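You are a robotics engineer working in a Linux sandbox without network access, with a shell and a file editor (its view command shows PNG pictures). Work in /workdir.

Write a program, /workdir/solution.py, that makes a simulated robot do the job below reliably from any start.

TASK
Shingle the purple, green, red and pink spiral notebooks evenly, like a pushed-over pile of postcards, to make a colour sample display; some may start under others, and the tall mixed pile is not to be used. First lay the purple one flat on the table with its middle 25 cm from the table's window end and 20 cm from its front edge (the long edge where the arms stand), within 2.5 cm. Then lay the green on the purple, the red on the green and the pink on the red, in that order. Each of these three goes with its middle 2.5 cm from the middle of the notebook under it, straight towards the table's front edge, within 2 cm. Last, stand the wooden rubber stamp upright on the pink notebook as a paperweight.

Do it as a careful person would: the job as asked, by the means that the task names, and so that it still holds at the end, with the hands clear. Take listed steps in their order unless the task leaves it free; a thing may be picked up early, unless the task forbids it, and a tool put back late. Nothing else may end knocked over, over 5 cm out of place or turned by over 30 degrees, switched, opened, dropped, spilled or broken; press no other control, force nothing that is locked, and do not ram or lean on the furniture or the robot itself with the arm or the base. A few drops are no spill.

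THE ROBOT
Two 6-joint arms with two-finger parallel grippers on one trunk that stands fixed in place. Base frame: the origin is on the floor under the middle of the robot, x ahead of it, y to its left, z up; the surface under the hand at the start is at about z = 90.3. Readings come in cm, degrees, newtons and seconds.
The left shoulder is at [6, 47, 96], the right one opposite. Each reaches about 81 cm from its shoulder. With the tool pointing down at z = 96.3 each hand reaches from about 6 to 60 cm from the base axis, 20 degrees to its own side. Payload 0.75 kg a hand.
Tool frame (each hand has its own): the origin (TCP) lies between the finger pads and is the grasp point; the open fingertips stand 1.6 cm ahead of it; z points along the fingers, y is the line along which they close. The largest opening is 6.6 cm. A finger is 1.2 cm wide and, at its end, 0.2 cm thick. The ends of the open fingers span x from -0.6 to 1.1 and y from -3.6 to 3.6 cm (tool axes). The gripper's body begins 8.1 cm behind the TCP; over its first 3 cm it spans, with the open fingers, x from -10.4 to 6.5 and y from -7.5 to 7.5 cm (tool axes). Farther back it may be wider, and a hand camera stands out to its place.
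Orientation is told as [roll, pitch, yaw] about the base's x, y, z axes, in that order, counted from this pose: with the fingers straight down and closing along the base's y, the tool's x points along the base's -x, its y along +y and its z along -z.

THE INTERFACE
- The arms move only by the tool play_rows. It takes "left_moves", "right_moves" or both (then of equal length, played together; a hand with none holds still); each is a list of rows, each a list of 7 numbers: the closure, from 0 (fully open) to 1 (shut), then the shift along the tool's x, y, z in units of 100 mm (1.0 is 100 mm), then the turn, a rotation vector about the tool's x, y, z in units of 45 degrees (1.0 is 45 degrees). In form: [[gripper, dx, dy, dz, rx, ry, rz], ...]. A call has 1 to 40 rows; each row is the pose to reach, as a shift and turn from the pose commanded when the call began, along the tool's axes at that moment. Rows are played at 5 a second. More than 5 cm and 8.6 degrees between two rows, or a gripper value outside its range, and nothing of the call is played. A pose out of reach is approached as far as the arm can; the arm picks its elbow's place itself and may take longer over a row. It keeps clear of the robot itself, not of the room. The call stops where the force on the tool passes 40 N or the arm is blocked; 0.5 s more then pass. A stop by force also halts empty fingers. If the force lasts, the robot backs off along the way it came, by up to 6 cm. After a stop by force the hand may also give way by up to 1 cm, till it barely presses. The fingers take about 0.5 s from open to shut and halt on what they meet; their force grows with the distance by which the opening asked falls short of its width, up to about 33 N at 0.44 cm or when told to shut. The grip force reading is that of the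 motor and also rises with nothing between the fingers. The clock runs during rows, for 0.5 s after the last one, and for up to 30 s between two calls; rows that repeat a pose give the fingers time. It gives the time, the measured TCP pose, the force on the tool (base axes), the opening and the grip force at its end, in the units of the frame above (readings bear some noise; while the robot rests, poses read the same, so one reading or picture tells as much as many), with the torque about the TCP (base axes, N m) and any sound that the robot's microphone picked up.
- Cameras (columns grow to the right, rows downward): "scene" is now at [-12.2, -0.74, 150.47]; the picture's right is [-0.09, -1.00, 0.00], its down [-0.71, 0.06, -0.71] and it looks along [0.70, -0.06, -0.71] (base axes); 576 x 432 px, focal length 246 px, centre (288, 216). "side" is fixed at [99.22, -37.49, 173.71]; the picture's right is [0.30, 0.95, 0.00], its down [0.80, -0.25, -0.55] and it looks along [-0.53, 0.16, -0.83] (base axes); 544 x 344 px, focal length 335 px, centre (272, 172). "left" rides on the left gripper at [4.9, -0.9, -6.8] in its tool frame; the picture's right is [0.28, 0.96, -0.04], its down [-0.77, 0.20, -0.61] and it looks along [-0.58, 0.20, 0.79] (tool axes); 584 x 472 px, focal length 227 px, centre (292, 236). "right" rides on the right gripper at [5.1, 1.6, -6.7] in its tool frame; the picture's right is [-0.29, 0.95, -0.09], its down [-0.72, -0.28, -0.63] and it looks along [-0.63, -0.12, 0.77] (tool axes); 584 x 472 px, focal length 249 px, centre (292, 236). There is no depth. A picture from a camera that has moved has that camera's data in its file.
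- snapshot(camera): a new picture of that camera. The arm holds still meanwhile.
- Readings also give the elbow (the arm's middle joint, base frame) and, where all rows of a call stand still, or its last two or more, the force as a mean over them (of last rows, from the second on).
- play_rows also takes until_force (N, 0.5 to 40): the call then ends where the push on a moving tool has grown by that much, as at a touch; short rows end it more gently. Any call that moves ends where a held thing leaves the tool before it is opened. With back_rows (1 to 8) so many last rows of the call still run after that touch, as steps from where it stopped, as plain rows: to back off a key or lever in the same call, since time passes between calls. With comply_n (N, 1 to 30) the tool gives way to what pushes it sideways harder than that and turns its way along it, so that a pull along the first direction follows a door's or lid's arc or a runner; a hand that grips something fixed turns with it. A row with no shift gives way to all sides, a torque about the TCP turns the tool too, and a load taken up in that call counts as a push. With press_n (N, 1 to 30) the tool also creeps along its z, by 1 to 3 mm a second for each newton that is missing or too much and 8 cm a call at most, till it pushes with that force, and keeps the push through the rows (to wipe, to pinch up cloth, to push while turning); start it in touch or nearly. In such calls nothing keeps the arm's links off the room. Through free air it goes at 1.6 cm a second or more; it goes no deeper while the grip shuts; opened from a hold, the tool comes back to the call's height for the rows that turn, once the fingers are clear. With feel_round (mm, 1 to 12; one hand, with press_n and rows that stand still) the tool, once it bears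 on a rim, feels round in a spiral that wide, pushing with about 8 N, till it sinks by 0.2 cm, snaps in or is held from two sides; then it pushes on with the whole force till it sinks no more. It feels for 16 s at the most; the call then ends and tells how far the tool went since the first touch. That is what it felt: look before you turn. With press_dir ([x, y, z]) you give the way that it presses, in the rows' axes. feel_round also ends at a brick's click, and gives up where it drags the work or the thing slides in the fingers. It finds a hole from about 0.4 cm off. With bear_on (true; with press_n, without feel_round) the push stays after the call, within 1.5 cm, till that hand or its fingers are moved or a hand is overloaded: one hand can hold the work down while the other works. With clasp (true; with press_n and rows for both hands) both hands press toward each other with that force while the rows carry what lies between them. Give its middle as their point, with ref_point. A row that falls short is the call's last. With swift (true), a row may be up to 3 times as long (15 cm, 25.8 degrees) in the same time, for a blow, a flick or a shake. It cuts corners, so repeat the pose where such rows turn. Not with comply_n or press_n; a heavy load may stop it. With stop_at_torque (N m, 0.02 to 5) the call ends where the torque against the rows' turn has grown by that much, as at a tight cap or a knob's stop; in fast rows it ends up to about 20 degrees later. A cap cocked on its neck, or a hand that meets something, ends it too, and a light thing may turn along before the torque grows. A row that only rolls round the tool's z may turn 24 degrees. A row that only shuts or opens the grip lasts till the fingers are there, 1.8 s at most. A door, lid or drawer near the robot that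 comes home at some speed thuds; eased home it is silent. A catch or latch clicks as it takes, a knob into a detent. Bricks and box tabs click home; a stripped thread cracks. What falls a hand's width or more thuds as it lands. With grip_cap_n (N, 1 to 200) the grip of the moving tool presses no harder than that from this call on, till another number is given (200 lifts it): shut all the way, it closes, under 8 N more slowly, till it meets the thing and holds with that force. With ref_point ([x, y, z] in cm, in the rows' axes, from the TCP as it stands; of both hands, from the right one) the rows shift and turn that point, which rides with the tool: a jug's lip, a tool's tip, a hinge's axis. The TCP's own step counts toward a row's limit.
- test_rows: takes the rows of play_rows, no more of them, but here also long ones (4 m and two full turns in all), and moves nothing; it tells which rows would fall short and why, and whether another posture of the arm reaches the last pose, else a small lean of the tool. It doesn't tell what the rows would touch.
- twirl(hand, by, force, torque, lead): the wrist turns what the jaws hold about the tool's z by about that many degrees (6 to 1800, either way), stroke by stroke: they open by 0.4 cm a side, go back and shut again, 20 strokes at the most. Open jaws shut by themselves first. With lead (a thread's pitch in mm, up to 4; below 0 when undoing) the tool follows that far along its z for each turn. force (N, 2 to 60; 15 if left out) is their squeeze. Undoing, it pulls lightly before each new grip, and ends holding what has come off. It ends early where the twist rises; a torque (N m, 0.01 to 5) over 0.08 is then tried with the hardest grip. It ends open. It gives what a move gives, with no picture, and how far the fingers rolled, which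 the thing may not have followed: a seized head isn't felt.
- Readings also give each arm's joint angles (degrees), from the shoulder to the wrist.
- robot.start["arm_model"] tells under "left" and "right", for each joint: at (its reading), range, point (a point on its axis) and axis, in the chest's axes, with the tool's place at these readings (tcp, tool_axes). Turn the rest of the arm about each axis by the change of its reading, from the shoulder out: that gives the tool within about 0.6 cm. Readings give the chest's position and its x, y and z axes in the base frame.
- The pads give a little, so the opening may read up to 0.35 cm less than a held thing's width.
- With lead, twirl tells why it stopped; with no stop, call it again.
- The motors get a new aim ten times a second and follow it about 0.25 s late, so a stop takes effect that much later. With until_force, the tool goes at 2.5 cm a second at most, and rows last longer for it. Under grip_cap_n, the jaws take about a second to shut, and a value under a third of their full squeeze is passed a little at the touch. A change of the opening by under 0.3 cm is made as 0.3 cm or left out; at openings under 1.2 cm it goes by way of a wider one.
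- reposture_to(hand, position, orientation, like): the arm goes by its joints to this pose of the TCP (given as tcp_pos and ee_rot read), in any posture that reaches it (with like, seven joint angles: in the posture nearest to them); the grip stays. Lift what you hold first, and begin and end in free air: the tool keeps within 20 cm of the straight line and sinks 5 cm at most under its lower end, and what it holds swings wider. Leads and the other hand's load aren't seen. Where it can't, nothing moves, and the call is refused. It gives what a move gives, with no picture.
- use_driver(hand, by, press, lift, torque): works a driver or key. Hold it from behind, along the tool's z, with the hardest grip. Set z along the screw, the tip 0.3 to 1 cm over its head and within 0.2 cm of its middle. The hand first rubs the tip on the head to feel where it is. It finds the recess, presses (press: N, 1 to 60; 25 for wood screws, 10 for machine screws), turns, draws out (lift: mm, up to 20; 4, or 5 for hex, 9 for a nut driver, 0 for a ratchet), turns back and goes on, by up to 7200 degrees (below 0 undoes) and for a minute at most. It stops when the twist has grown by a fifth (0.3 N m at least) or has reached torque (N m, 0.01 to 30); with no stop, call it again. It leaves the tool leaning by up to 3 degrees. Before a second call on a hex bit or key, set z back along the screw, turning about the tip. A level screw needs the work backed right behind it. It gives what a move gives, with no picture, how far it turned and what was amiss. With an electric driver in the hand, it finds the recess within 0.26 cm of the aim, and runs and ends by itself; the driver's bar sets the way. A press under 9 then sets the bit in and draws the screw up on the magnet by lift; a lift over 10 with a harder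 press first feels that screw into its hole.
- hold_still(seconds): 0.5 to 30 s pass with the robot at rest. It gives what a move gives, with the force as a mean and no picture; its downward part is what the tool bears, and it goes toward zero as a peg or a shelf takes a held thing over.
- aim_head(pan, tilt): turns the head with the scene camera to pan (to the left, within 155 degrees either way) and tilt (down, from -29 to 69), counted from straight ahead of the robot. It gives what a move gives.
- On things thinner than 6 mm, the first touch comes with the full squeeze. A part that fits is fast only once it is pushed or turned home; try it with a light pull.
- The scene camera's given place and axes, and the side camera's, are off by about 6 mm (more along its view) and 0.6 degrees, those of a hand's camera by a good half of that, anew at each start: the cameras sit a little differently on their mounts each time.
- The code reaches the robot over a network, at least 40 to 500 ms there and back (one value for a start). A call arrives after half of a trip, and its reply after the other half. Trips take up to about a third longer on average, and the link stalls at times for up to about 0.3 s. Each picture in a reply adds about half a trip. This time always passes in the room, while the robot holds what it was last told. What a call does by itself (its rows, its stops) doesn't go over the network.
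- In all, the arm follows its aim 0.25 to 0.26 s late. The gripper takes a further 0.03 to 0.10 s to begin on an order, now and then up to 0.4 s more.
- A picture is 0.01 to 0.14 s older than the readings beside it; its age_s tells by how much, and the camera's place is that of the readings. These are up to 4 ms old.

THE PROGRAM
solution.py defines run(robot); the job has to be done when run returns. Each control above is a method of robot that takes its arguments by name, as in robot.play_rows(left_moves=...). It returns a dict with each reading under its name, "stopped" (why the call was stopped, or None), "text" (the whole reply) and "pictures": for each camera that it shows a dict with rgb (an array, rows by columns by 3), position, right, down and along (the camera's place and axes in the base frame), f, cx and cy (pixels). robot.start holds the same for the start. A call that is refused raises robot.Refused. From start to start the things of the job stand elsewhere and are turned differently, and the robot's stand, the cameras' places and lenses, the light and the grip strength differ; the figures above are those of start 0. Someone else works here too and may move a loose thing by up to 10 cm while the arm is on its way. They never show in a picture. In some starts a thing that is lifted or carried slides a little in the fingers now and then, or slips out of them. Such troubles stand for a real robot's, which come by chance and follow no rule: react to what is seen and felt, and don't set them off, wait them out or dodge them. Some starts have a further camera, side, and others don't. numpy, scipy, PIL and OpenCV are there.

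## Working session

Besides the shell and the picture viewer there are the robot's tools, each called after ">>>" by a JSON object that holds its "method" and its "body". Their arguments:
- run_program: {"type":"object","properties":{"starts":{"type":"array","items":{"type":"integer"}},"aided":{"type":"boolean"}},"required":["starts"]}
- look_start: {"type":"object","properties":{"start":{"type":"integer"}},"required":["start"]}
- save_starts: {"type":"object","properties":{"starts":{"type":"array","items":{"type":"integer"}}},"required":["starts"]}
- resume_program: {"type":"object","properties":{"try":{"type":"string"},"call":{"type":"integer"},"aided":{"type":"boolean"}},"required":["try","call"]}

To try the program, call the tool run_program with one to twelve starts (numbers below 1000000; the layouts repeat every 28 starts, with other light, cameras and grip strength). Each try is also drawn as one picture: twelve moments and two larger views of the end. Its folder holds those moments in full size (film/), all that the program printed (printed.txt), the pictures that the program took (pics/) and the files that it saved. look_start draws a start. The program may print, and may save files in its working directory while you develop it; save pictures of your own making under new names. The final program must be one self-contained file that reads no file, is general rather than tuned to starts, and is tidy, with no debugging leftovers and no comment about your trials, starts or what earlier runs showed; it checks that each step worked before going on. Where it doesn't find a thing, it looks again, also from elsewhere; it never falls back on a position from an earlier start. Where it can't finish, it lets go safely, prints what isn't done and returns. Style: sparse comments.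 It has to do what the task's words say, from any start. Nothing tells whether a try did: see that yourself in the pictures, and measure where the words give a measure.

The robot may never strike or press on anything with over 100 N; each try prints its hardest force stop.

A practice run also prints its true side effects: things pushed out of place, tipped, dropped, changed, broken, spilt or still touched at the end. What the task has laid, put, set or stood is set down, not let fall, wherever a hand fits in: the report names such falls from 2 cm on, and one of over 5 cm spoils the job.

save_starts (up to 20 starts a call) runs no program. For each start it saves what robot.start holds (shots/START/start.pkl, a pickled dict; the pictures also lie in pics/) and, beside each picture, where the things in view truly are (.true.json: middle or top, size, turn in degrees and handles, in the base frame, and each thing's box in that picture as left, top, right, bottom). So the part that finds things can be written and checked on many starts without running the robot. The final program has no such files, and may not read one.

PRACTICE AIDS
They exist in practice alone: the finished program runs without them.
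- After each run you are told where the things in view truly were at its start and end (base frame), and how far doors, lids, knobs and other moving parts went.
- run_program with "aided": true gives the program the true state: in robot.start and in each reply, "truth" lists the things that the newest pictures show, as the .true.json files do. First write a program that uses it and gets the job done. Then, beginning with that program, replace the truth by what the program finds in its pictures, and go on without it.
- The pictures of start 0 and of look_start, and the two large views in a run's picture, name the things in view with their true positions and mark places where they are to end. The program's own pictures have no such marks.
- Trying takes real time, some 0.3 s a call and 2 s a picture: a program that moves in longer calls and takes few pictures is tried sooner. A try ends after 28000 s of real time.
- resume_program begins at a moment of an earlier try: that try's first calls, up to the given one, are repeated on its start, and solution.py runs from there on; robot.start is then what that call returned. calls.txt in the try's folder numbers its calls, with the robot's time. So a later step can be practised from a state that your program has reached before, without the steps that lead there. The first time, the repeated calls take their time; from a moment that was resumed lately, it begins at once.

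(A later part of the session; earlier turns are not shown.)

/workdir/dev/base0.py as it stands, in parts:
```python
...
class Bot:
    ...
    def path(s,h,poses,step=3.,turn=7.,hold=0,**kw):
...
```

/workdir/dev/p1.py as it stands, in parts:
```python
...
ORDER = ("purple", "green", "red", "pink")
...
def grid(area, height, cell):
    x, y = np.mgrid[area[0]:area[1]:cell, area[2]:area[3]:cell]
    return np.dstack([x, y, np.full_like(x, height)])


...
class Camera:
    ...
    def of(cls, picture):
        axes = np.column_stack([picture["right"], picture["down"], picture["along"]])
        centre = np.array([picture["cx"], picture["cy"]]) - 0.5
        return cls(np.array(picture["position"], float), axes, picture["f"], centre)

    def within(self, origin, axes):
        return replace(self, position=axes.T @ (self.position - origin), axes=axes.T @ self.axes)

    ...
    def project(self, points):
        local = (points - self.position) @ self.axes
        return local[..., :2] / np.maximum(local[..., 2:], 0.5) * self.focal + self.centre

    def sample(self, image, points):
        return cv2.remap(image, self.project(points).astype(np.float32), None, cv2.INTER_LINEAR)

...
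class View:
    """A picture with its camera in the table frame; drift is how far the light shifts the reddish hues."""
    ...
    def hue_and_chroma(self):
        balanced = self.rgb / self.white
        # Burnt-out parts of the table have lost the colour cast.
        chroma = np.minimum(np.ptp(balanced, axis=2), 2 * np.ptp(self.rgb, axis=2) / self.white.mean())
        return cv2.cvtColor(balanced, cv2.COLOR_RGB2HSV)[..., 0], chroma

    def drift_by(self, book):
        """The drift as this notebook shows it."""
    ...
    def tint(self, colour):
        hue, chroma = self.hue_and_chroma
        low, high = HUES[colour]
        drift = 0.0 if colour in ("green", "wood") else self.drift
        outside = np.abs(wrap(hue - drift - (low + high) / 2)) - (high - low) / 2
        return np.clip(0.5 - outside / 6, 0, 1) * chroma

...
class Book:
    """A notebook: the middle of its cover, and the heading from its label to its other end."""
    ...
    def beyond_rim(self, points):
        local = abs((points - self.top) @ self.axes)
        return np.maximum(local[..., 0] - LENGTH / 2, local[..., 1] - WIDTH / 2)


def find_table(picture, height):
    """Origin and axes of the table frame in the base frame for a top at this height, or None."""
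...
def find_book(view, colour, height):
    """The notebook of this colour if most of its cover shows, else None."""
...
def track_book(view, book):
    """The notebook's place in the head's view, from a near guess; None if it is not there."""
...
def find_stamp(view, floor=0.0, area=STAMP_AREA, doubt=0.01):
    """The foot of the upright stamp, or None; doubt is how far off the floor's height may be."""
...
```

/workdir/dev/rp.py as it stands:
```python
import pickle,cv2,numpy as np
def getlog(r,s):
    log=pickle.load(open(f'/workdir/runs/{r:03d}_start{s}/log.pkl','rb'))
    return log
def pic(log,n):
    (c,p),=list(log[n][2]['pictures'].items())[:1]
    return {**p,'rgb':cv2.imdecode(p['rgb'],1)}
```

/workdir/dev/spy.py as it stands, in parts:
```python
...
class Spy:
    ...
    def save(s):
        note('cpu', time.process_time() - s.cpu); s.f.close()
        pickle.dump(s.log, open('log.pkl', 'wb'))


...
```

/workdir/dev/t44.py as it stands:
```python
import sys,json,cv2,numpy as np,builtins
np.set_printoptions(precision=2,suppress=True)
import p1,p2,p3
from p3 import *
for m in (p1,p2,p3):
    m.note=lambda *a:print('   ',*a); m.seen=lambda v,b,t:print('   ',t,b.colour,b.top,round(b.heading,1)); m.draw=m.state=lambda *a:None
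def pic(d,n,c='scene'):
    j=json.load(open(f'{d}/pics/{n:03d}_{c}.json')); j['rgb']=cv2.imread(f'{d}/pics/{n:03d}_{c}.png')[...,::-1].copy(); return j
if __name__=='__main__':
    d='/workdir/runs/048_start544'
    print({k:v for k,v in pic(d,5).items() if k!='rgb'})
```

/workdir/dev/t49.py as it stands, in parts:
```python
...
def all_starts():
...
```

```bash
cd /workdir/dev; cat lg.sh; python3 fin.py 62; python3 pp.py 62; bash lg.sh 062_start751 0 175 'truth|slide|patch|pressed|dragged|TROUBLE|PART|locate|track|shut|NUDG' | cut -c1-190
```

```text
#!/bin/bash
# lg.sh rundir-prefix [from] [to] [extra regex]
for d in /workdir/runs/$1*; do echo "== $(basename $d)"; grep -E "truth|PART|SWUNG|TROUBLE|LOST|SOUND|STOPPED|TWIST${4:+|$4}" $d/notes.txt | awk -v f=${2:-0} -v t=${3:-9999} '$1>=f && $1<=t' | tr -s ' ' | sed -E 's/^([0-9]+) [0-9]+s (truth )?/\1 /; s/\[ /[/g; s/ \]/]/g; s/ t0//g; s/ F \[.*\] open/ o/; s/ \[[01]\.[0-9]* [01]\.[0-9]* [01]\.[0-9]* [01]\.[0-9 .]*\] err.*//; s/([0-9]\.[0-9])[0-9]/\1/g; s/PART (.)[a-z]* \[[^]]*\] [^ ]*/PART\1/; s/SWUNG (.).* o/SWUNG\1 /' | cut -c1-130 | paste -sd'|'; done
62 722 (-0.4 -0.1 y1 t0) (0.4 -0.2 y-1 t0) (-0.1 0.1 y-0 t0) (0.0 0.3 y2 t0) stamp [ 1.9 -1.   4.4] 0
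62 724 (-0.3 -0.3 y3 t0) (0.9 -0.4 y3 t0) (0.4 -0.2 y2 t0) (0.0 0.3 y3 t0) stamp [ 0.9 -0.6  4.4] 0
62 725 (-0.1 -0.4 y1 t0) (0.5 -0.2 y1 t0) (0.6 0.3 y-6 t0) (0.2 0.6 y-3 t0) stamp [ 1.9 -1.6  4.4] 0
62 727 (0.2 -0.8 y0 t0) (0.4 -0.4 y1 t0) (0.5 -0.2 y1 t0) (0.5 0.3 y3 t0) stamp [ 0.7 -0.7  4.4] 0
62 728 (0.6 -0.4 y2 t0) (0.3 -0.3 y2 t0) (-0.1 -0.3 y4 t0) (0.2 0.4 y2 t0) stamp [ 1.7 -0.4  4.3] 0
62 732 (0.2 -0.5 y3 t0) (0.6 -0.4 y-1 t0) (-0.4 -0.0 y3 t0) (-0.3 0.4 y4 t0) stamp [ 2.6 -0.2  4.4] 0
62 735 (0.0 -0.6 y-2 t0) (0.2 -0.1 y-2 t0) (-0.3 0.0 y-1 t0) (-0.0 0.5 y-2 t0) stamp [ 2.4 -0.5  4.3] 0
62 747 (-0.3 0.4 y2 t0) (0.4 -0.2 y2 t0) (0.1 -0.4 y2 t0) (0.3 0.1 y2 t0) stamp [ 1.5 -0.5  4.4] 0
62 748 (-0.4 -0.4 y2 t0) (0.5 -0.1 y1 t0) (0.3 0.2 y-2 t0) (0.4 0.5 y-4 t0) stamp [ 1.3 -0.2  4.4] 0
62 751 (-20.3 -13.7 y1 t0) (4.6 -11.9 y-14 t0) (4.6 37.8 y1 t0) (3.8 -25.7 y-4 t0) stamp [32.   4.4  2.8] 0
[-0.03, -0.4, 0.3] [3.44, 7.77, 3.32]
l top 22 lower [0.4 0.9 1.  1.  1.1 1.3] upper [0.7 0.9 1.  1.3]
l patch 1 lower [0.9 0.9 0.9 0.9 0.9 0.9] upper [0.9 0.9 0.9 0.9]
   062_start727 136 w2.3 [-5.2 -0.1] up [-4.9  0.3] lo [-4.8  0.3] step 2.8 gap 1.7 tip [ 0.5 -0.5 -0.1] zd -0.1
r top 42 lower [0.  0.7 0.9 1.  1.  1.1] upper [0.5 0.9 1.  1.2]
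r patch 2 lower [0.6 0.7 0.7 0.8 0.9 1. ] upper [0.5 0.5 0.7 1. ]
   062_start735 41 w2.8 [-1.4  0. ] up [-0.7 -0.1] lo [-0.9  0.1] step 4.1 gap 2.2 tip [ 0.5  0.6 -0.2] zd -0.2
== 062_start751
0 s[12. -38.2 1.1] y-0 s[13.5 -38.2 0.3] y-0 s[12. -11.2 1.1] y-0 s[13.5 -10.8 0.3] y-0 r[37.2 -34.2 3.9] y48|9 patch [-2.2 -26.4 0.8] 0.0|9 slide red [14.1 -11.1 1.6] [-3.1 -0. 0.]|18 press
```

View /workdir/runs/062_start751/film.png

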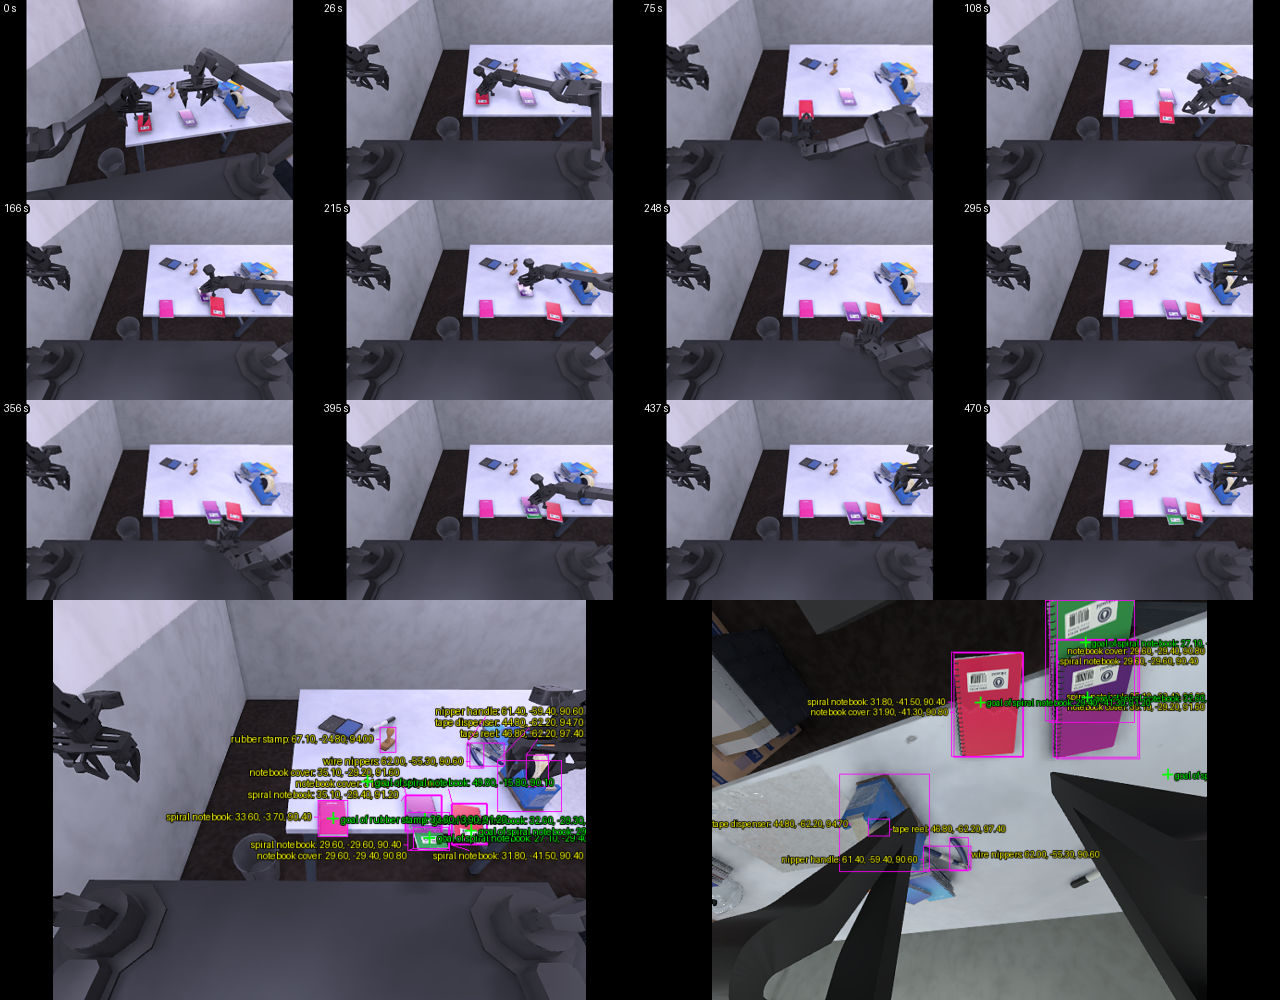

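```bash
cd /workdir/dev; d=../runs/062_start751; head -12 $d/notes.txt | cut -c1-200; bash lg.sh 062_start751 0 330 'slide|pressed|dragged|shut|NUDG|beneath' | tr '|' '\n' | cut -c1-150 | paste -sd'|'; python3 - <<'EOF'
import cv2,numpy as np
d='/workdir/runs/062_start751/pics/'
a=cv2.imread(d+'005_scene.png')[90:290,230:530]; b=cv2.imread(d+'000_scene.png')[110:310,200:500]
cv2.imwrite('/tmp/a.png',cv2.resize(np.hstack([a,b]),None,fx=2.5,fy=2.5,interpolation=cv2.INTER_CUBIC))
EOF
```

```text
0 0s true frame [29.62  9.09 90.1 ] 0.42
0 0s    truth s[ 12.  -38.2   1.1] y-0 t0 s[ 13.5 -38.2   0.3] y-0 t0 s[ 12.  -11.2   1.1] y-0 t0 s[ 13.5 -10.8   0.3] y-0 t0 r[ 37.2 -34.2   3.9] y48 t0
4 6s table [30.68  9.42 90.  ] [ 0.    0.   -0.05] drift -3.56
5 6s beneath {'red': 'purple'}
7 10s mount right [ 0.03 -0.09 -0.12] [0.08 1.   1.   0.92 1.   1.  ]
7 10s align right red [ 1.48  0.75 -0.35  0.09 -0.9   0.27] [1. 1. 1. 1. 1. 1. 1. 1.] drift -0.82
7 10s table [30.68  9.42 90.05] [ 0.    0.   -0.13]
9 13s patch [ -2.28 -26.42   0.8 ] 0.0
9 13s slide red [ 14.17 -11.19   1.6 ] [-3.19 -0.    0.  ]
11 18s align right red [ 1.41  0.8  -0.35  0.12 -0.81  0.13] [1. 1. 1. 1. 1. 1. 1. 1.] drift -0.93
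12 18s shares red [1. 1. 1. 1.]
12 18s unmoved red [ 12.17 -11.19   1.6 ] 0.3 [1. 1. 1. 1. 1. 1. 1. 1.] err [ 0.17 -0.01  0.1 ] 0.73
== 062_start751|0 s[12. -38.2 1.1] y-0 s[13.5 -38.2 0.3] y-0 s[12. -11.2 1.1] y-0 s[13.5 -10.8 0.3] y-0 r[37.2 -34.2 3.9] y48|5 beneath {'red': 'purple'}|9 slide red [14.1 -11.1 1.6] [-3.1 -0. 0.]|18 pressed right tip [14.6 -10.7 1.2] o 0.0|19 s[12.2 -11. 1.1] y-0|20 dragged right tip [12.3 -11.2 1.2] o 0.0|23 s[9. -11.9 1.1] y-0 s[10.5 -11.6 0.3] y-0|23 slide red [10.9 -11.8 1.6] [-3.2 0.0 0.]|29 pressed right tip [11.5 -11.2 1.2] o 0.0|31 dragged right tip [8.9 -11.3 1.2] o 0.0|34 s[5.6 -12.3 1.1] y1 s[7.1 -12.1 0.3] y1|34 slide red [7.6 -12.3 1.6] [-3.0 -0.0 0.]|40 pressed right tip [8.0 -11.6 1.2] o 0.0|41 s[5.7 -12. 1.1] y1|42 dragged right tip [5.7 -11.7 1.2] o 0.0|45 s[2.4 -12.8 1.1] y1 s[3.9 -12.8 0.3] y1|55 shut right tip [-2.5 -12.7 2.9] o 0.7|59 s[3.5 -34.6 4.8] y-0 t9|69 s[1.1 -35.2 0.6] y-4 t15|69 SEARCH LOST purple notebook|70 SEARCH LOST purple notebook|73 slide red [2.4 -35.4 0.8] [2.2 -20.1 0.]|82 pressed right tip [2.9 -35. 1.5] o 0.0|83 s[2.4 -34.4 0.9] y-3 t15|84 STOPPED stopped in row 21 (right hand): the force on the tool passed its limit at 40 N (the readings are from after the stop); |84 SOUND ['heard: thud, thud']|84 TROUBLE the right arm stopped: stopped in row 21 (right hand): the force on the tool passed its limit at 40 N (the readings are|87 s[2.9 -42.3 1.1] y-8 t15|87 SEARCH LOST purple notebook|88 SEARCH LOST purple notebook|91 PARTT [2.4 0.2 0.]|103 STOPPED stopped in row 1 (right hand): the force on the tool passed its limit at 46 N (the readings are from after the stop); |103 TROUBLE the right arm stopped: stopped in row 1 (right hand): the force on the tool passed its limit at 46 N (the readings are|106 s[14.1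 -37.8 1.1] y1 s[14.7 -38. 0.3] y1 s[4.6 -41.8 1.2] y-9 t11|106 SEARCH LOST purple notebook|107 SEARCH LOST purple notebook|110 PARTF [2.4 0.2 0.]|110 slide purple [20.1 -36.5 1.6] [2.4 0.2 0.]|116 pressed right tip [20.7 -36.2 0.5] o 0.0|118 dragged right tip [25.3 -36.1 0.1] o 0.0|121 s[18.7 -38.2 1.1] y1 s[19.1 -38.5 0.3] y-0 s[4.9 -42.2 0.3] y-14|121 SEARCH LOST purple notebook|122 SEARCH LOST purple notebook|125 slide red [7.0 -42.6 0.8] [-2.4 -7.9 0.]|136 pressed right tip [7.7 -42.3 0.1] o 0.0|137 s[5.2 -42.1 0.3] y-14|138 dragged right tip [6.2 -50.2 0.4] o 0.0|141 s[1.8 -50.6 0.3] y-14|141 SEARCH LOST purple notebook|142 SEARCH LOST purple notebook|145 slide purple [24.1 -39.1 0.8] [-19.5 -0.0 0.]|149 unmoved LOST purple [22.1 -39.1 0.8] 6.3|155 pressed right tip [24.7 -39.0 0.0] o 0.0|156 track LOST purple [22.1 -39.1 0.8] 6.3|156 TROUBLE the purple notebook is not under the fingers|159 SEARCH LOST purple notebook|160 SEARCH LOST purple notebook|163 slide purple [24.2 -39.1 0.8] [-19.6 -0.0 0.]|170 pressed right tip [24.9 -38.9 0.0] o 0.0|172 dragged right tip [8.6 -38.6 0.9] o 0.0|175 s[1.5 -38.3 1.1] y1 s[1.9 -38.7 0.3] y-0|188 shut right tip [-2.3 -39.5 2.9] o 0.0|193 TROUBLE the pinch missed the purple notebook|196 s[2.2 -38.4 1.1] y1 s[2.3 -38.7 0.3] y-0|206 shut right tip [-1.3 -39.6 2.5] o 0.0|211 TROUBLE the pinch missed the purple notebook|214 s[3.1 -38.4 1.1] y1 s[3. -38.7 0.3] y-1|214 slide purple [5.7 -39.1 0.8] [-1.1 -0.0 0.]|224 pressed right tip [6.0 -38.8 -0.0] o 0.0|226 dragged right tip [5.2 -38.9 0.0] o 0.0|229 s[1.6 -38.8 1.1] y1 s[1.4 -39.2 0.3] y-1|239 shut right tip [-2.1 -39.8 2.6] o 0.0|244 TROUBLE the pinch missed the purple notebook|247 s[2.8 -38.7 1.1] y2 s[2.7 -39.1 0.3] y-0|256 shut right tip [-1. -39.5 3.0] o 0.0|260 TROUBLE the pinch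 missed the purple notebook|263 s[-0. -38.7 0.3] y1|272 shut right tip [-1.5 -39.0 2.9] o 0.0|276 TROUBLE the pinch missed the purple notebook|279 s[5.6 -38.3 1.1] y2 s[3.5 -38.8 0.3] y1|279 slide purple [8.2 -39.1 0.8] [-3.6 -0.0 0.]|284 pressed right tip [8.4 -39.1 0.1] o 0.0|286 dragged right tip [5.0 -39.2 0.3] o 0.0|289 s[-0.2 -39. 0.3] y1|297 shut right tip [-2.1 -39.7 3.0] o 0.0|301 TROUBLE the pinch missed the purple notebook|304 s[4.6 -38.4 1.1] y2 s[2.6 -38.7 0.3] y2|304 slide purple [7.2 -39.2 0.8] [-2.6 0.0 0.]|309 pressed right tip [7.4 -39.1 0.2] o 0.0|310 s[4.8 -38.2 1.1] y2|311 dragged right tip [5.1 -39.2 0.3] o 0.0|322 shut right tip [-2.2 -39.7 3.0] o 1.4|326 TROUBLE the pinch missed the purple notebook
```

View /tmp/a.png

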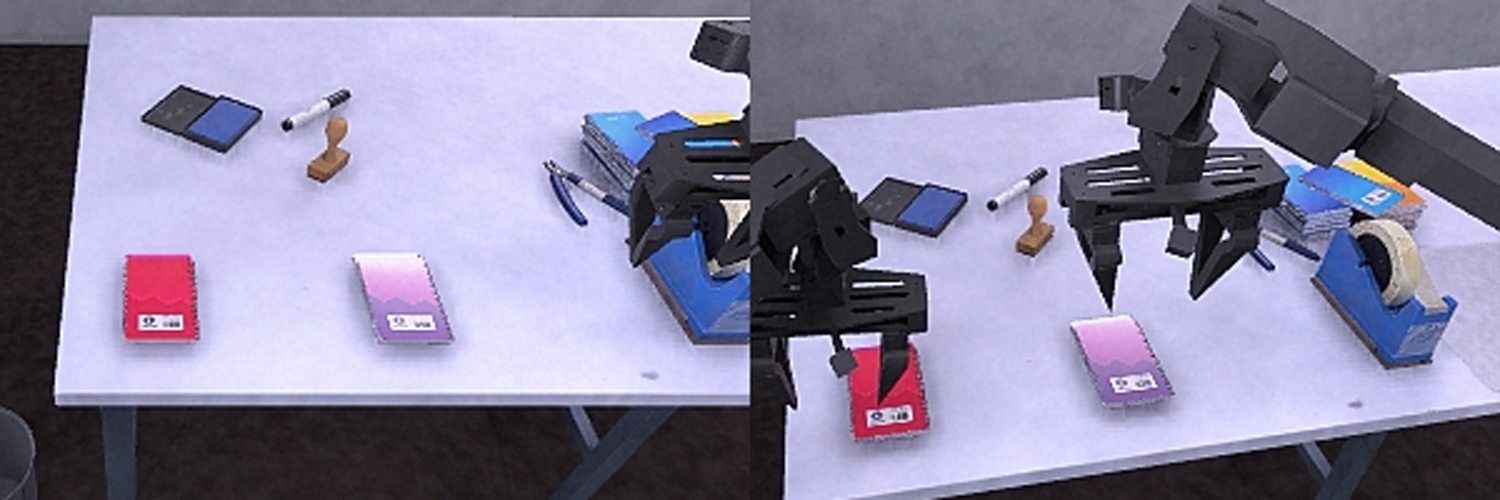

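```bash
cd /workdir/dev; ls ../runs/062_start751/pics | grep -E "scene.png" | cut -c1-3 | paste -sd' '; cat sq.py | head -20; python3 sq.py 62 751 4 4 330,150,430,280 5 106 121 141 175 214 279 304; python3 - <<'EOF'
from t44 import *
d='/workdir/runs/062_start751'
p=pic(d,5); t=find_table(p,90)
for n,x0 in (5,12),(121,18.7),(175,1.5):
    p=pic(d,n); v=View(p['rgb'],Camera.of(p).within(*t),-3.5)
    pts=np.array([[[x0+x,-38.2,1.6] for x in (-5.3,-2,-1,0.5,2,3,4,5,5.6,7,9)]])
    print(n,v.white); print(v.camera.sample(v.rgb,pts)[0].T.round()); print(v.camera.sample(v.tint('purple'),pts)[0]); print(v.camera.sample(v.hue_and_chroma[0],pts)[0].round())
    find_book(v,'purple',1.6); print(find_book.score)
print(v.camera.position)
EOF
```

```text
000 005 006 011 014 022 027 035 040 048 053 070 082 083 090 098 103 104 124 125 137 141 142 150 157 161 162 169 176 179 180 192 196 200 218 237 241 248 252 271 288 305 311 315 331 337 341
# crops of head pictures: sq.py run start cols scale n...
import sys,cv2,numpy as np,glob
r,s,cols,k=int(sys.argv[1]),sys.argv[2],int(sys.argv[3]),float(sys.argv[4]);box=list(map(int,sys.argv[5].split(',')))
ims=[]
for n in sys.argv[6:]:
    im=cv2.imread(f'/workdir/runs/{r:03d}_start{s}/pics/{int(n):03d}_scene.png')[box[1]:box[3],box[0]:box[2]]
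    im=cv2.resize(im,None,fx=k,fy=k,interpolation=cv2.INTER_CUBIC);cv2.putText(im,n,(3,14),0,.5,(0,0,0),2);ims.append(im)
while len(ims)%cols: ims.append(0*ims[0])
cv2.imwrite('/tmp/a.png',np.vstack([np.hstack(ims[i:i+cols]) for i in range(0,len(ims),cols)]))
5 [203.07 199.13 241.51]
[[152. 167. 178. 217. 228. 235. 240. 247. 249. 243. 212.]
 [117. 139. 145. 158. 169. 181. 198. 220. 232. 236. 209.]
 [187. 202. 212. 228. 236. 242. 247. 250. 252. 253. 252.]]
[0.19 0.14 0.15 0.24 0.12 0.   0.   0.   0.   0.   0.  ]
[292. 294. 299. 327. 332. 337. 351.  23.  40.  56.  90.]
0.4709847[ WARN:0@0.014] global loadsave.cpp:275 findDecoder imread_('/workdir/runs/062_start751/pics/106_scene.png'): can't open/read file: check file path/integrity
Traceback (most recent call last):
  File "/workdir/dev/sq.py", line 6, in <module>
    im=cv2.imread(f'/workdir/runs/{r:03d}_start{s}/pics/{int(n):03d}_scene.png')[box[1]:box[3],box[0]:box[2]]
       ~~~~~~~~~~~~~~~~~~~~~~~~~~~~~~~~~~~~~~~~~~~~~~~~~~~~~~~~~~~~~~~~~~~~~~~~~^^^^^^^^^^^^^^^^^^^^^^^^^^^^^
TypeError: 'NoneType' object is not subscriptable
Traceback (most recent call last):
  File "<stdin>", line 5, in <module>
  File "/workdir/dev/t44.py", line 8, in pic
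    j=json.load(open(f'{d}/pics/{n:03d}_{c}.json')); j['rgb']=cv2.imread(f'{d}/pics/{n:03d}_{c}.png')[...,::-1].copy(); return j
                ~~~~^^^^^^^^^^^^^^^^^^^^^^^^^^^^^^
FileNotFoundError: [Errno 2] No such file or directory: '/workdir/runs/062_start751/pics/121_scene.json'
```

View /tmp/a.png

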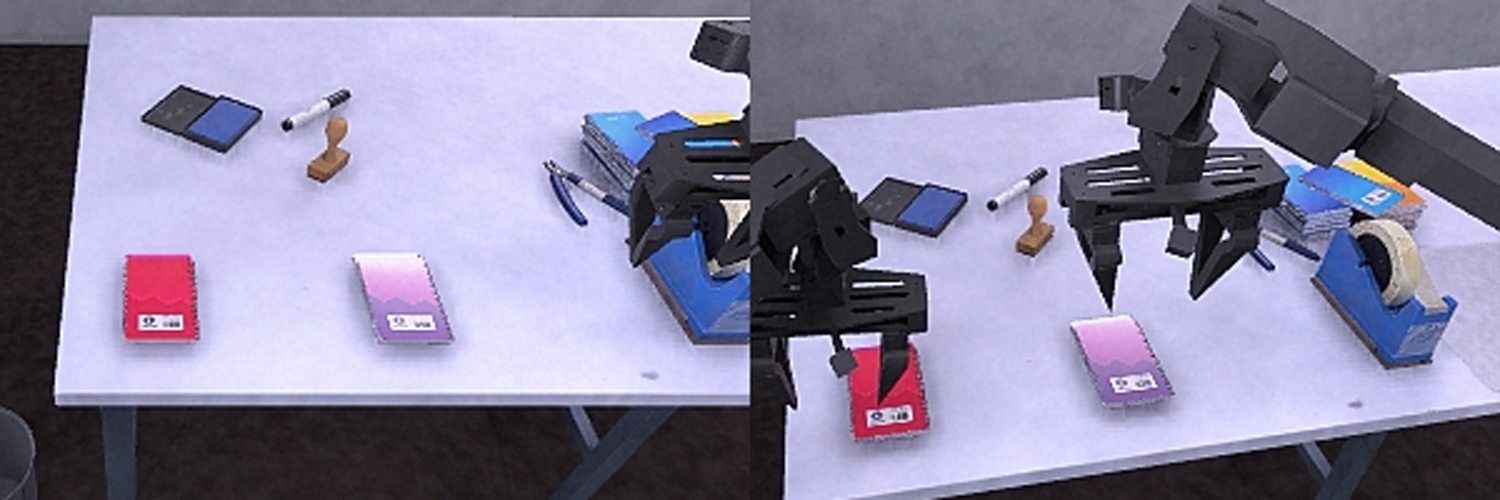

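```bash
cd /workdir/dev; python3 sq.py 62 751 5 3 330,140,430,280 5 124 141 161 200 218 248 288 305 341; cat > t53.py <<'EOF'
# glare on the covers at the start: darkest channel relative to the table
from t49 import *
from multiprocessing import Pool
cv2.setNumThreads(1)
def one(a):
    s,(d,n)=a; p=pic(d,n); t=find_table(p,90)
    v=View(p['rgb'],Camera.of(p).within(*t)); out=[s,n,*v.camera.position]
    lo=(v.rgb/v.white)[...,1].copy()
    for y in (-38.2,-11.2):
        for x in (10.8,16): out.append(np.median(v.camera.sample(lo,grid((x-.5,x+.5,y-1.5,y+1.5),1.6,.25))))
    last=sorted(glob.glob(d+'/pics/*_scene.png'))[-1]; k=int(os.path.basename(last)[:3])
    if k>150:
        p=pic(d,k); v=View(p['rgb'],Camera.of(p).within(*t)); lo=(v.rgb/v.white)[...,1].copy()
        out.append(np.percentile(v.camera.sample(lo,grid((14,18,-28,-22),3.2,.25)),30))
    else: out.append(np.nan)
    return out
if __name__=='__main__':
    with Pool(8) as P: R=np.array(P.map(one,list(all_starts().items())))
    np.save('/tmp/r53.npy',R); np.set_printoptions(linewidth=150)
    print(len(R),np.isfinite(R[:,-1]).sum()); print(np.nanpercentile(R[:,5:],[0,25,50,75,90,97,100],axis=0))
    for c in (6,8,9): print(R[np.argsort(-np.nan_to_num(R[:,c]))[:6]])
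EOF
python3 t53.py
```

```text
192 116
[[0.16 0.24 0.16 0.17 0.23]
 [0.34 0.44 0.22 0.27 0.39]
 [0.4  0.51 0.24 0.3  0.46]
 [0.5  0.67 0.27 0.33 0.53]
 [0.56 0.77 0.31 0.38 0.6 ]
 [0.64 0.87 0.37 0.45 0.8 ]
 [0.72 1.02 0.49 0.56 1.18]]
[[4027.      0.    -43.01  -12.53   59.67    0.7     1.02    0.18    0.26     nan]
 [4036.      0.    -42.84  -18.26   60.21    0.72    0.99    0.3     0.35     nan]
 [ 751.      5.    -43.1    -9.47   60.04    0.72    0.97    0.23    0.28    1.06]
 [4032.      0.    -42.14  -13.25   60.93    0.7     0.94    0.23    0.29     nan]
 [ 705.      5.    -37.96  -12.55   60.04    0.67    0.9     0.25    0.31    0.32]
 [ 708.      5.    -35.8   -11.31   60.06    0.65    0.89    0.24    0.3     0.48]]
[[  3017.        0.      -31.12    -22.08     59.98      0.37      0.44      0.49      0.56       nan]
 [    48.        5.      -40.13    -27.5      60.05      0.34      0.38      0.45      0.55      0.61]
 [600058.        0.      -30.37    -16.7      59.01      0.37      0.47      0.46      0.52       nan]
 [   507.        5.      -37.18    -12.48     60.05      0.46      0.62      0.45      0.52      0.49]
 [     8.        5.      -35.91    -12.07     60.04      0.39      0.51      0.44      0.51      0.49]
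 [    13.        5.      -37.98    -18.7      60.05      0.36      0.45      0.36      0.45      0.48]]
[[519.     5.   -35.89 -15.86  60.07   0.31   0.38   0.24   0.32   1.18]
 [751.     5.   -43.1   -9.47  60.04   0.72   0.97   0.23   0.28   1.06]
 [ 18.     5.   -30.35 -17.32  60.05   0.39   0.47   0.31   0.34   0.87]
 [553.     5.   -31.02 -18.37  60.04   0.3    0.37   0.31   0.38   0.81]
 [ 20.     5.   -40.57 -27.63  60.05   0.3    0.32   0.24   0.3    0.79]
 [544.     5.   -39.79 -13.4   60.05   0.38   0.49   0.34   0.4    0.77]]
```

View /tmp/a.png

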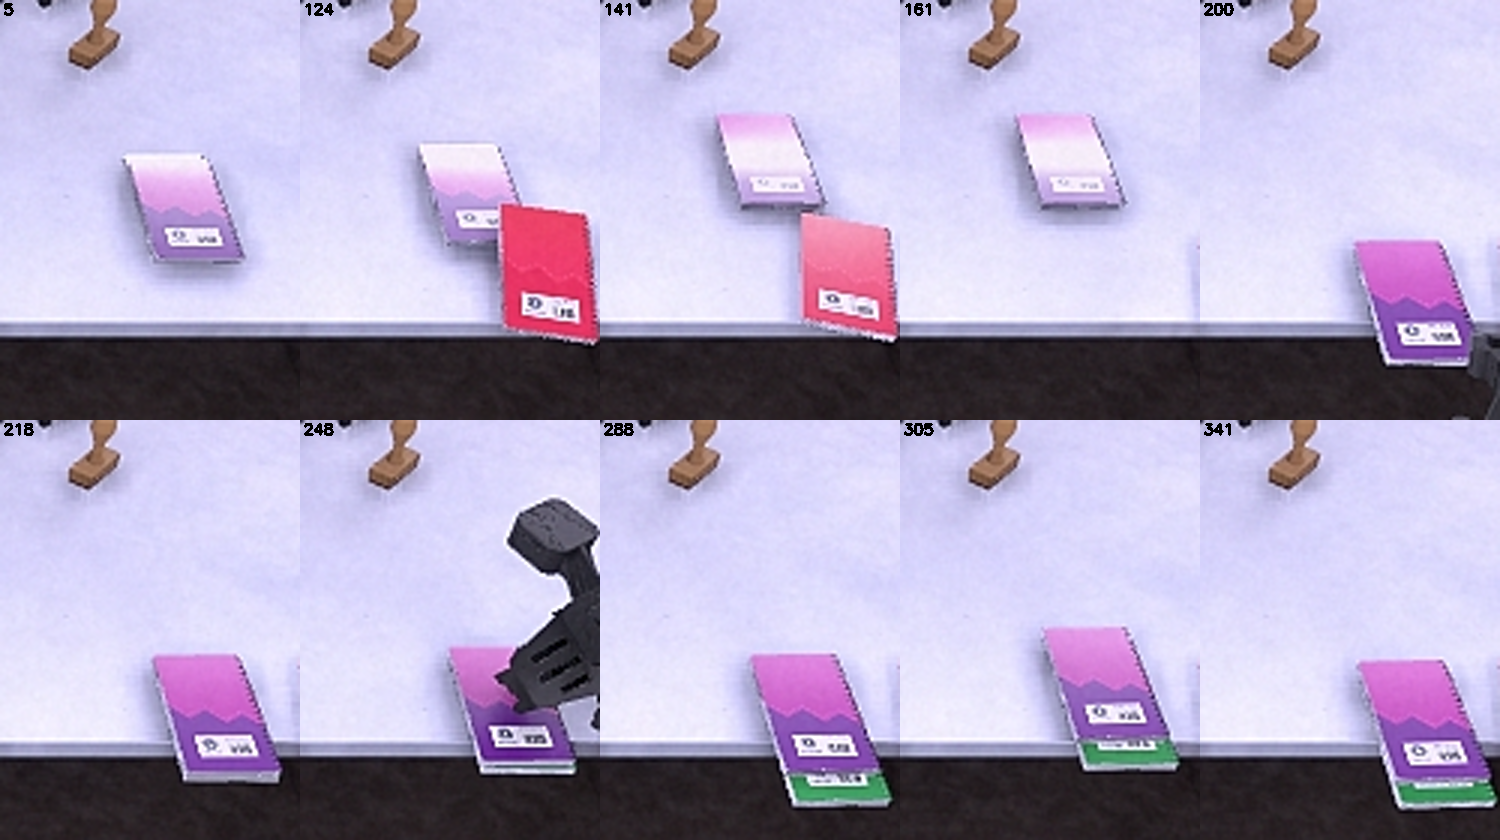

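```bash
cd /workdir/dev; cat > t54.py <<'EOF'
# glare at the display place
from t49 import *
from multiprocessing import Pool
cv2.setNumThreads(1)
def one(a):
    s,(d,n)=a
    if n!=5: return
    p=pic(d,n); t=find_table(p,90); hits=[]
    for f in sorted(glob.glob(d+'/pics/*_scene.png'))[2:30]:
        k=int(os.path.basename(f)[:3]); p=pic(d,k); v=View(p['rgb'],Camera.of(p).within(*t))
        if np.median(v.camera.sample(v.tint('purple'),grid((14.3,19,-27,-23),.8,.3)))>.08 and v.camera.sample(v.brightness,grid((4,12,-29,-21),0,.5)).min()>.6:
            lo=(v.rgb/v.white)[...,1].copy(); find_book(v,'purple',.8)
            return [s,k,*v.camera.position[:2],find_book.score]+[np.median(v.camera.sample(lo,grid((x-.5,x+.5,-27,-24),.8,.25))) for x in (18.8,22,24.5)],d
if __name__=='__main__':
    with Pool(8) as P: R=[r for r in P.map(one,list(all_starts().items())) if r]
    pickle.dump(R,open('/tmp/r54.pkl','wb'))
    A=np.array([r[0] for r in R]); np.set_printoptions(linewidth=150); print(len(A)); print(np.percentile(A[:,4:],[0,10,50,90,100],axis=0)); o=np.argsort(-A[:,-1])[:6]; print(A[o])
    ims=[]
    S=all_starts()
    for d,k,c in [(R[i][1],R[i][0][1],(20,-25)) for i in o]+[(*S[s],(12,-38)) for s in (4027,4036,751,4032,705,708)]:
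        p=pic(d,k); t=find_table(pic(d,min(k,5)),90); v=View(p['rgb'],Camera.of(p).within(*t)); u=v.camera.project(np.array([*c,1.])).astype(int)
        b=find_book(v,'purple',.8); print(round(find_book.score,2),b and track_book.share,end=' ')
        ims.append(cv2.resize(p['rgb'][u[1]-30:u[1]+30,u[0]-30:u[0]+30,::-1],None,fx=4,fy=4,interpolation=cv2.INTER_CUBIC))
    cv2.imwrite('/tmp/a.png',np.vstack([np.hstack(ims[:6]),np.hstack(ims[6:])]))
EOF
python3 t54.py
```

```text
117
[[0.8  0.17 0.2  0.19]
 [0.83 0.22 0.23 0.25]
 [0.85 0.27 0.29 0.29]
 [0.88 0.35 0.35 0.35]
 [0.9  1.07 1.09 1.19]]
[[720.    71.   -40.23 -27.05   0.9    0.28   0.31   1.19]
 [523.    71.   -37.83 -16.62   0.9    1.07   1.09   1.07]
 [524.    84.   -40.86 -27.42   0.87   0.24   0.76   1.02]
 [525.    89.   -30.64 -18.95   0.87   1.06   1.04   1.02]
 [710.   101.   -36.18 -10.87   0.84   0.44   0.43   0.42]
 [708.    79.   -35.8  -11.31   0.84   0.42   0.43   0.41]]
0.9 [1. 1. 1. 1. 1. 1. 1. 1.] 0.9 [1. 1. 1. 1. 1. 1. 1. 1.] 0.87 [1. 1. 1. 1. 1. 1. 1. 1.] 0.87 [1. 1. 1. 1. 1. 1. 1. 1.] 0.84 [1. 1. 1. 1. 1. 1. 1. 1.] 0.84 [1. 1. 1. 1. 1. 1. 1. 1.] 0.69 [0.   0.9  1.   0.85 1.   1.   1.   1.  ] 0.79 [0.25 0.85 1.   1.   1.   1.   1.   1.  ] 0.54 None 0.81 [1. 1. 1. 1. 1. 1. 1. 1.] 0.82 [1. 1. 1. 1. 1. 1. 1. 1.] 0.84 [1. 1. 1. 1. 1. 1. 1. 1.] 
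```

View /tmp/a.png

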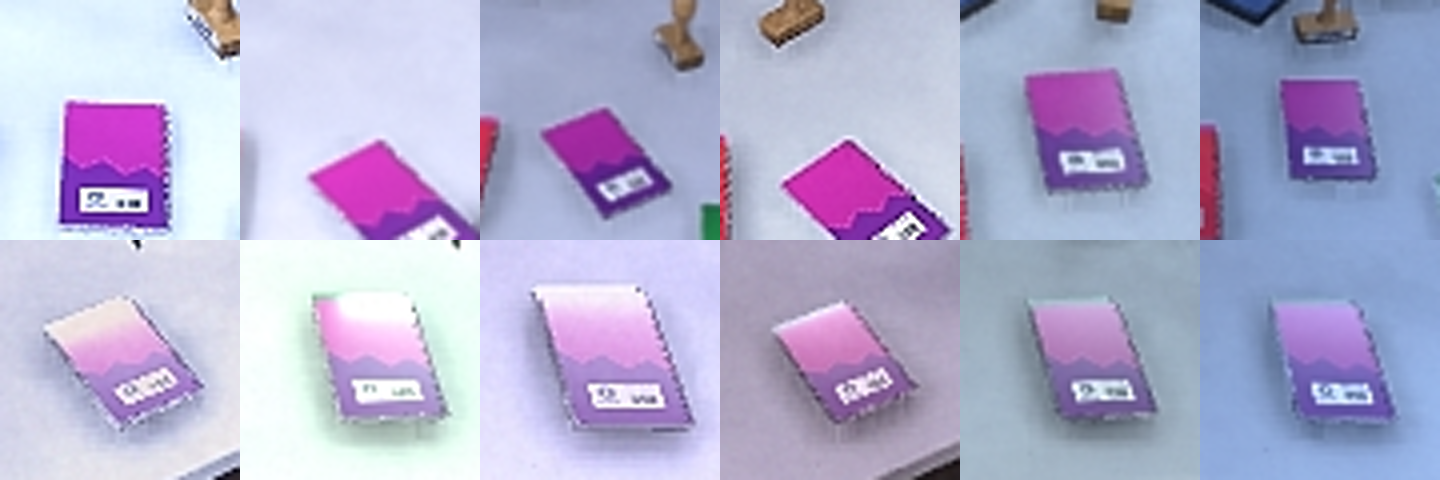

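```bash
cd /workdir/dev; cp p1.py p1_i.py; cat > t55.py <<'EOF'
from t49 import *
from multiprocessing import Pool
cv2.setNumThreads(1)
def view(d,n,n0):
    p=pic(d,n0); t=find_table(p,90); v=View(p['rgb'],Camera.of(p).within(*t)); b=find_book(v,'red',.8); dr=v.drift_by(b) if b else 0
    p=pic(d,n); return View(p['rgb'],Camera.of(p).within(*t),dr)
def scores(v,h=.8):
    o=[]
    for c in ORDER: find_book(v,c,h); o.append(find_book.score)
    return np.array(o)
def one(a):
    s,(d,n)=a; v=view(d,n,n)
    pts=grid((1,27,-58,-2),0.,.3); ok=np.ones(pts.shape[:2],bool)
    for y in (-11.2,-38.2): ok&=Book('red',np.array([13.5,y,0]),0,False).beyond_rim(pts)>3.5
    false=max((ndimage.minimum_filter(v.camera.sample(v.tint(c),pts)*ok,9)).max() for c in ORDER)
    find_stamp(v)
    return [s,n,*scores(v),false,find_stamp.score if n else 1,v.drift]
if __name__=='__main__':
    with Pool(8) as P: R=np.array(P.map(one,list(all_starts().items())))
    print(np.percentile(R[:,2:],[0,1,3,50,97,99,100],axis=0).T); print(R[np.argsort(R[:,2])[:3]]); print(R[np.argsort(-R[:,5])[:3]]); print(R[np.argsort(-R[:,6])[:3]])
    for n in 5,124,141,161:
        v=view('/workdir/runs/062_start751',n,5); print(n,scores(v,1.6),end=' ')
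        b=track_book(v,Book('purple',np.array([{5:12,124:14.1}.get(n,18.7)+.5,-38,1.6]),0,True)); print(b and b.top,track_book.share)
EOF
python3 t55.py
```

```text
[[ 0.47  0.69  0.79  0.84  0.89  0.89  0.9 ]
 [ 0.    0.    0.    0.    0.03  0.04  0.08]
 [ 0.66  0.77  0.78  0.82  0.87  0.88  0.88]
 [ 0.18  0.29  0.4   0.46  0.51  0.53  0.54]
 [ 0.    0.    0.    0.    0.02  0.04  0.08]
 [ 0.7   0.93  0.97  1.    1.    1.    1.  ]
 [-8.38 -8.19 -6.83 -0.1   6.97  7.89  8.68]]
[[ 751.      5.      0.47    0.      0.81    0.28    0.01    1.     -3.56]
 [4027.      0.      0.65    0.      0.82    0.18    0.      1.     -6.56]
 [3003.      0.      0.69    0.      0.82    0.4     0.01    1.      3.74]]
[[529.     5.     0.79   0.     0.8    0.54   0.01   0.99   3.85]
 [  7.     5.     0.8    0.     0.78   0.53   0.01   1.    -0.72]
 [713.     5.     0.79   0.     0.79   0.52   0.01   0.98  -0.36]]
[[ 544.      5.      0.85    0.      0.85    0.46    0.08    1.      3.42]
 [4036.      0.      0.79    0.01    0.82    0.29    0.04    1.     -5.36]
 [ 553.      5.      0.85    0.      0.84    0.49    0.04    0.99    2.14]]
5 [0.47 0.   0.82 0.29] [ 12.34 -38.63   1.6 ] [0.   0.85 1.   0.65 1.   1.   1.   1.  ]
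124 [0.38 0.   0.82 0.76] [ 14.57 -38.28   1.6 ] [0.   0.1  0.55 0.5  0.9  0.   0.7  1.  ]
141 [0.38 0.   0.87 0.76] [ 18.84 -38.63   1.6 ] [0.4  0.2  0.6  0.3  0.   0.35 1.   0.95]
161 [0.37 0.   0.87 0.76] [ 18.85 -38.61   1.6 ] [0.4  0.25 0.8  0.25 0.   0.3  1.   0.95]
```

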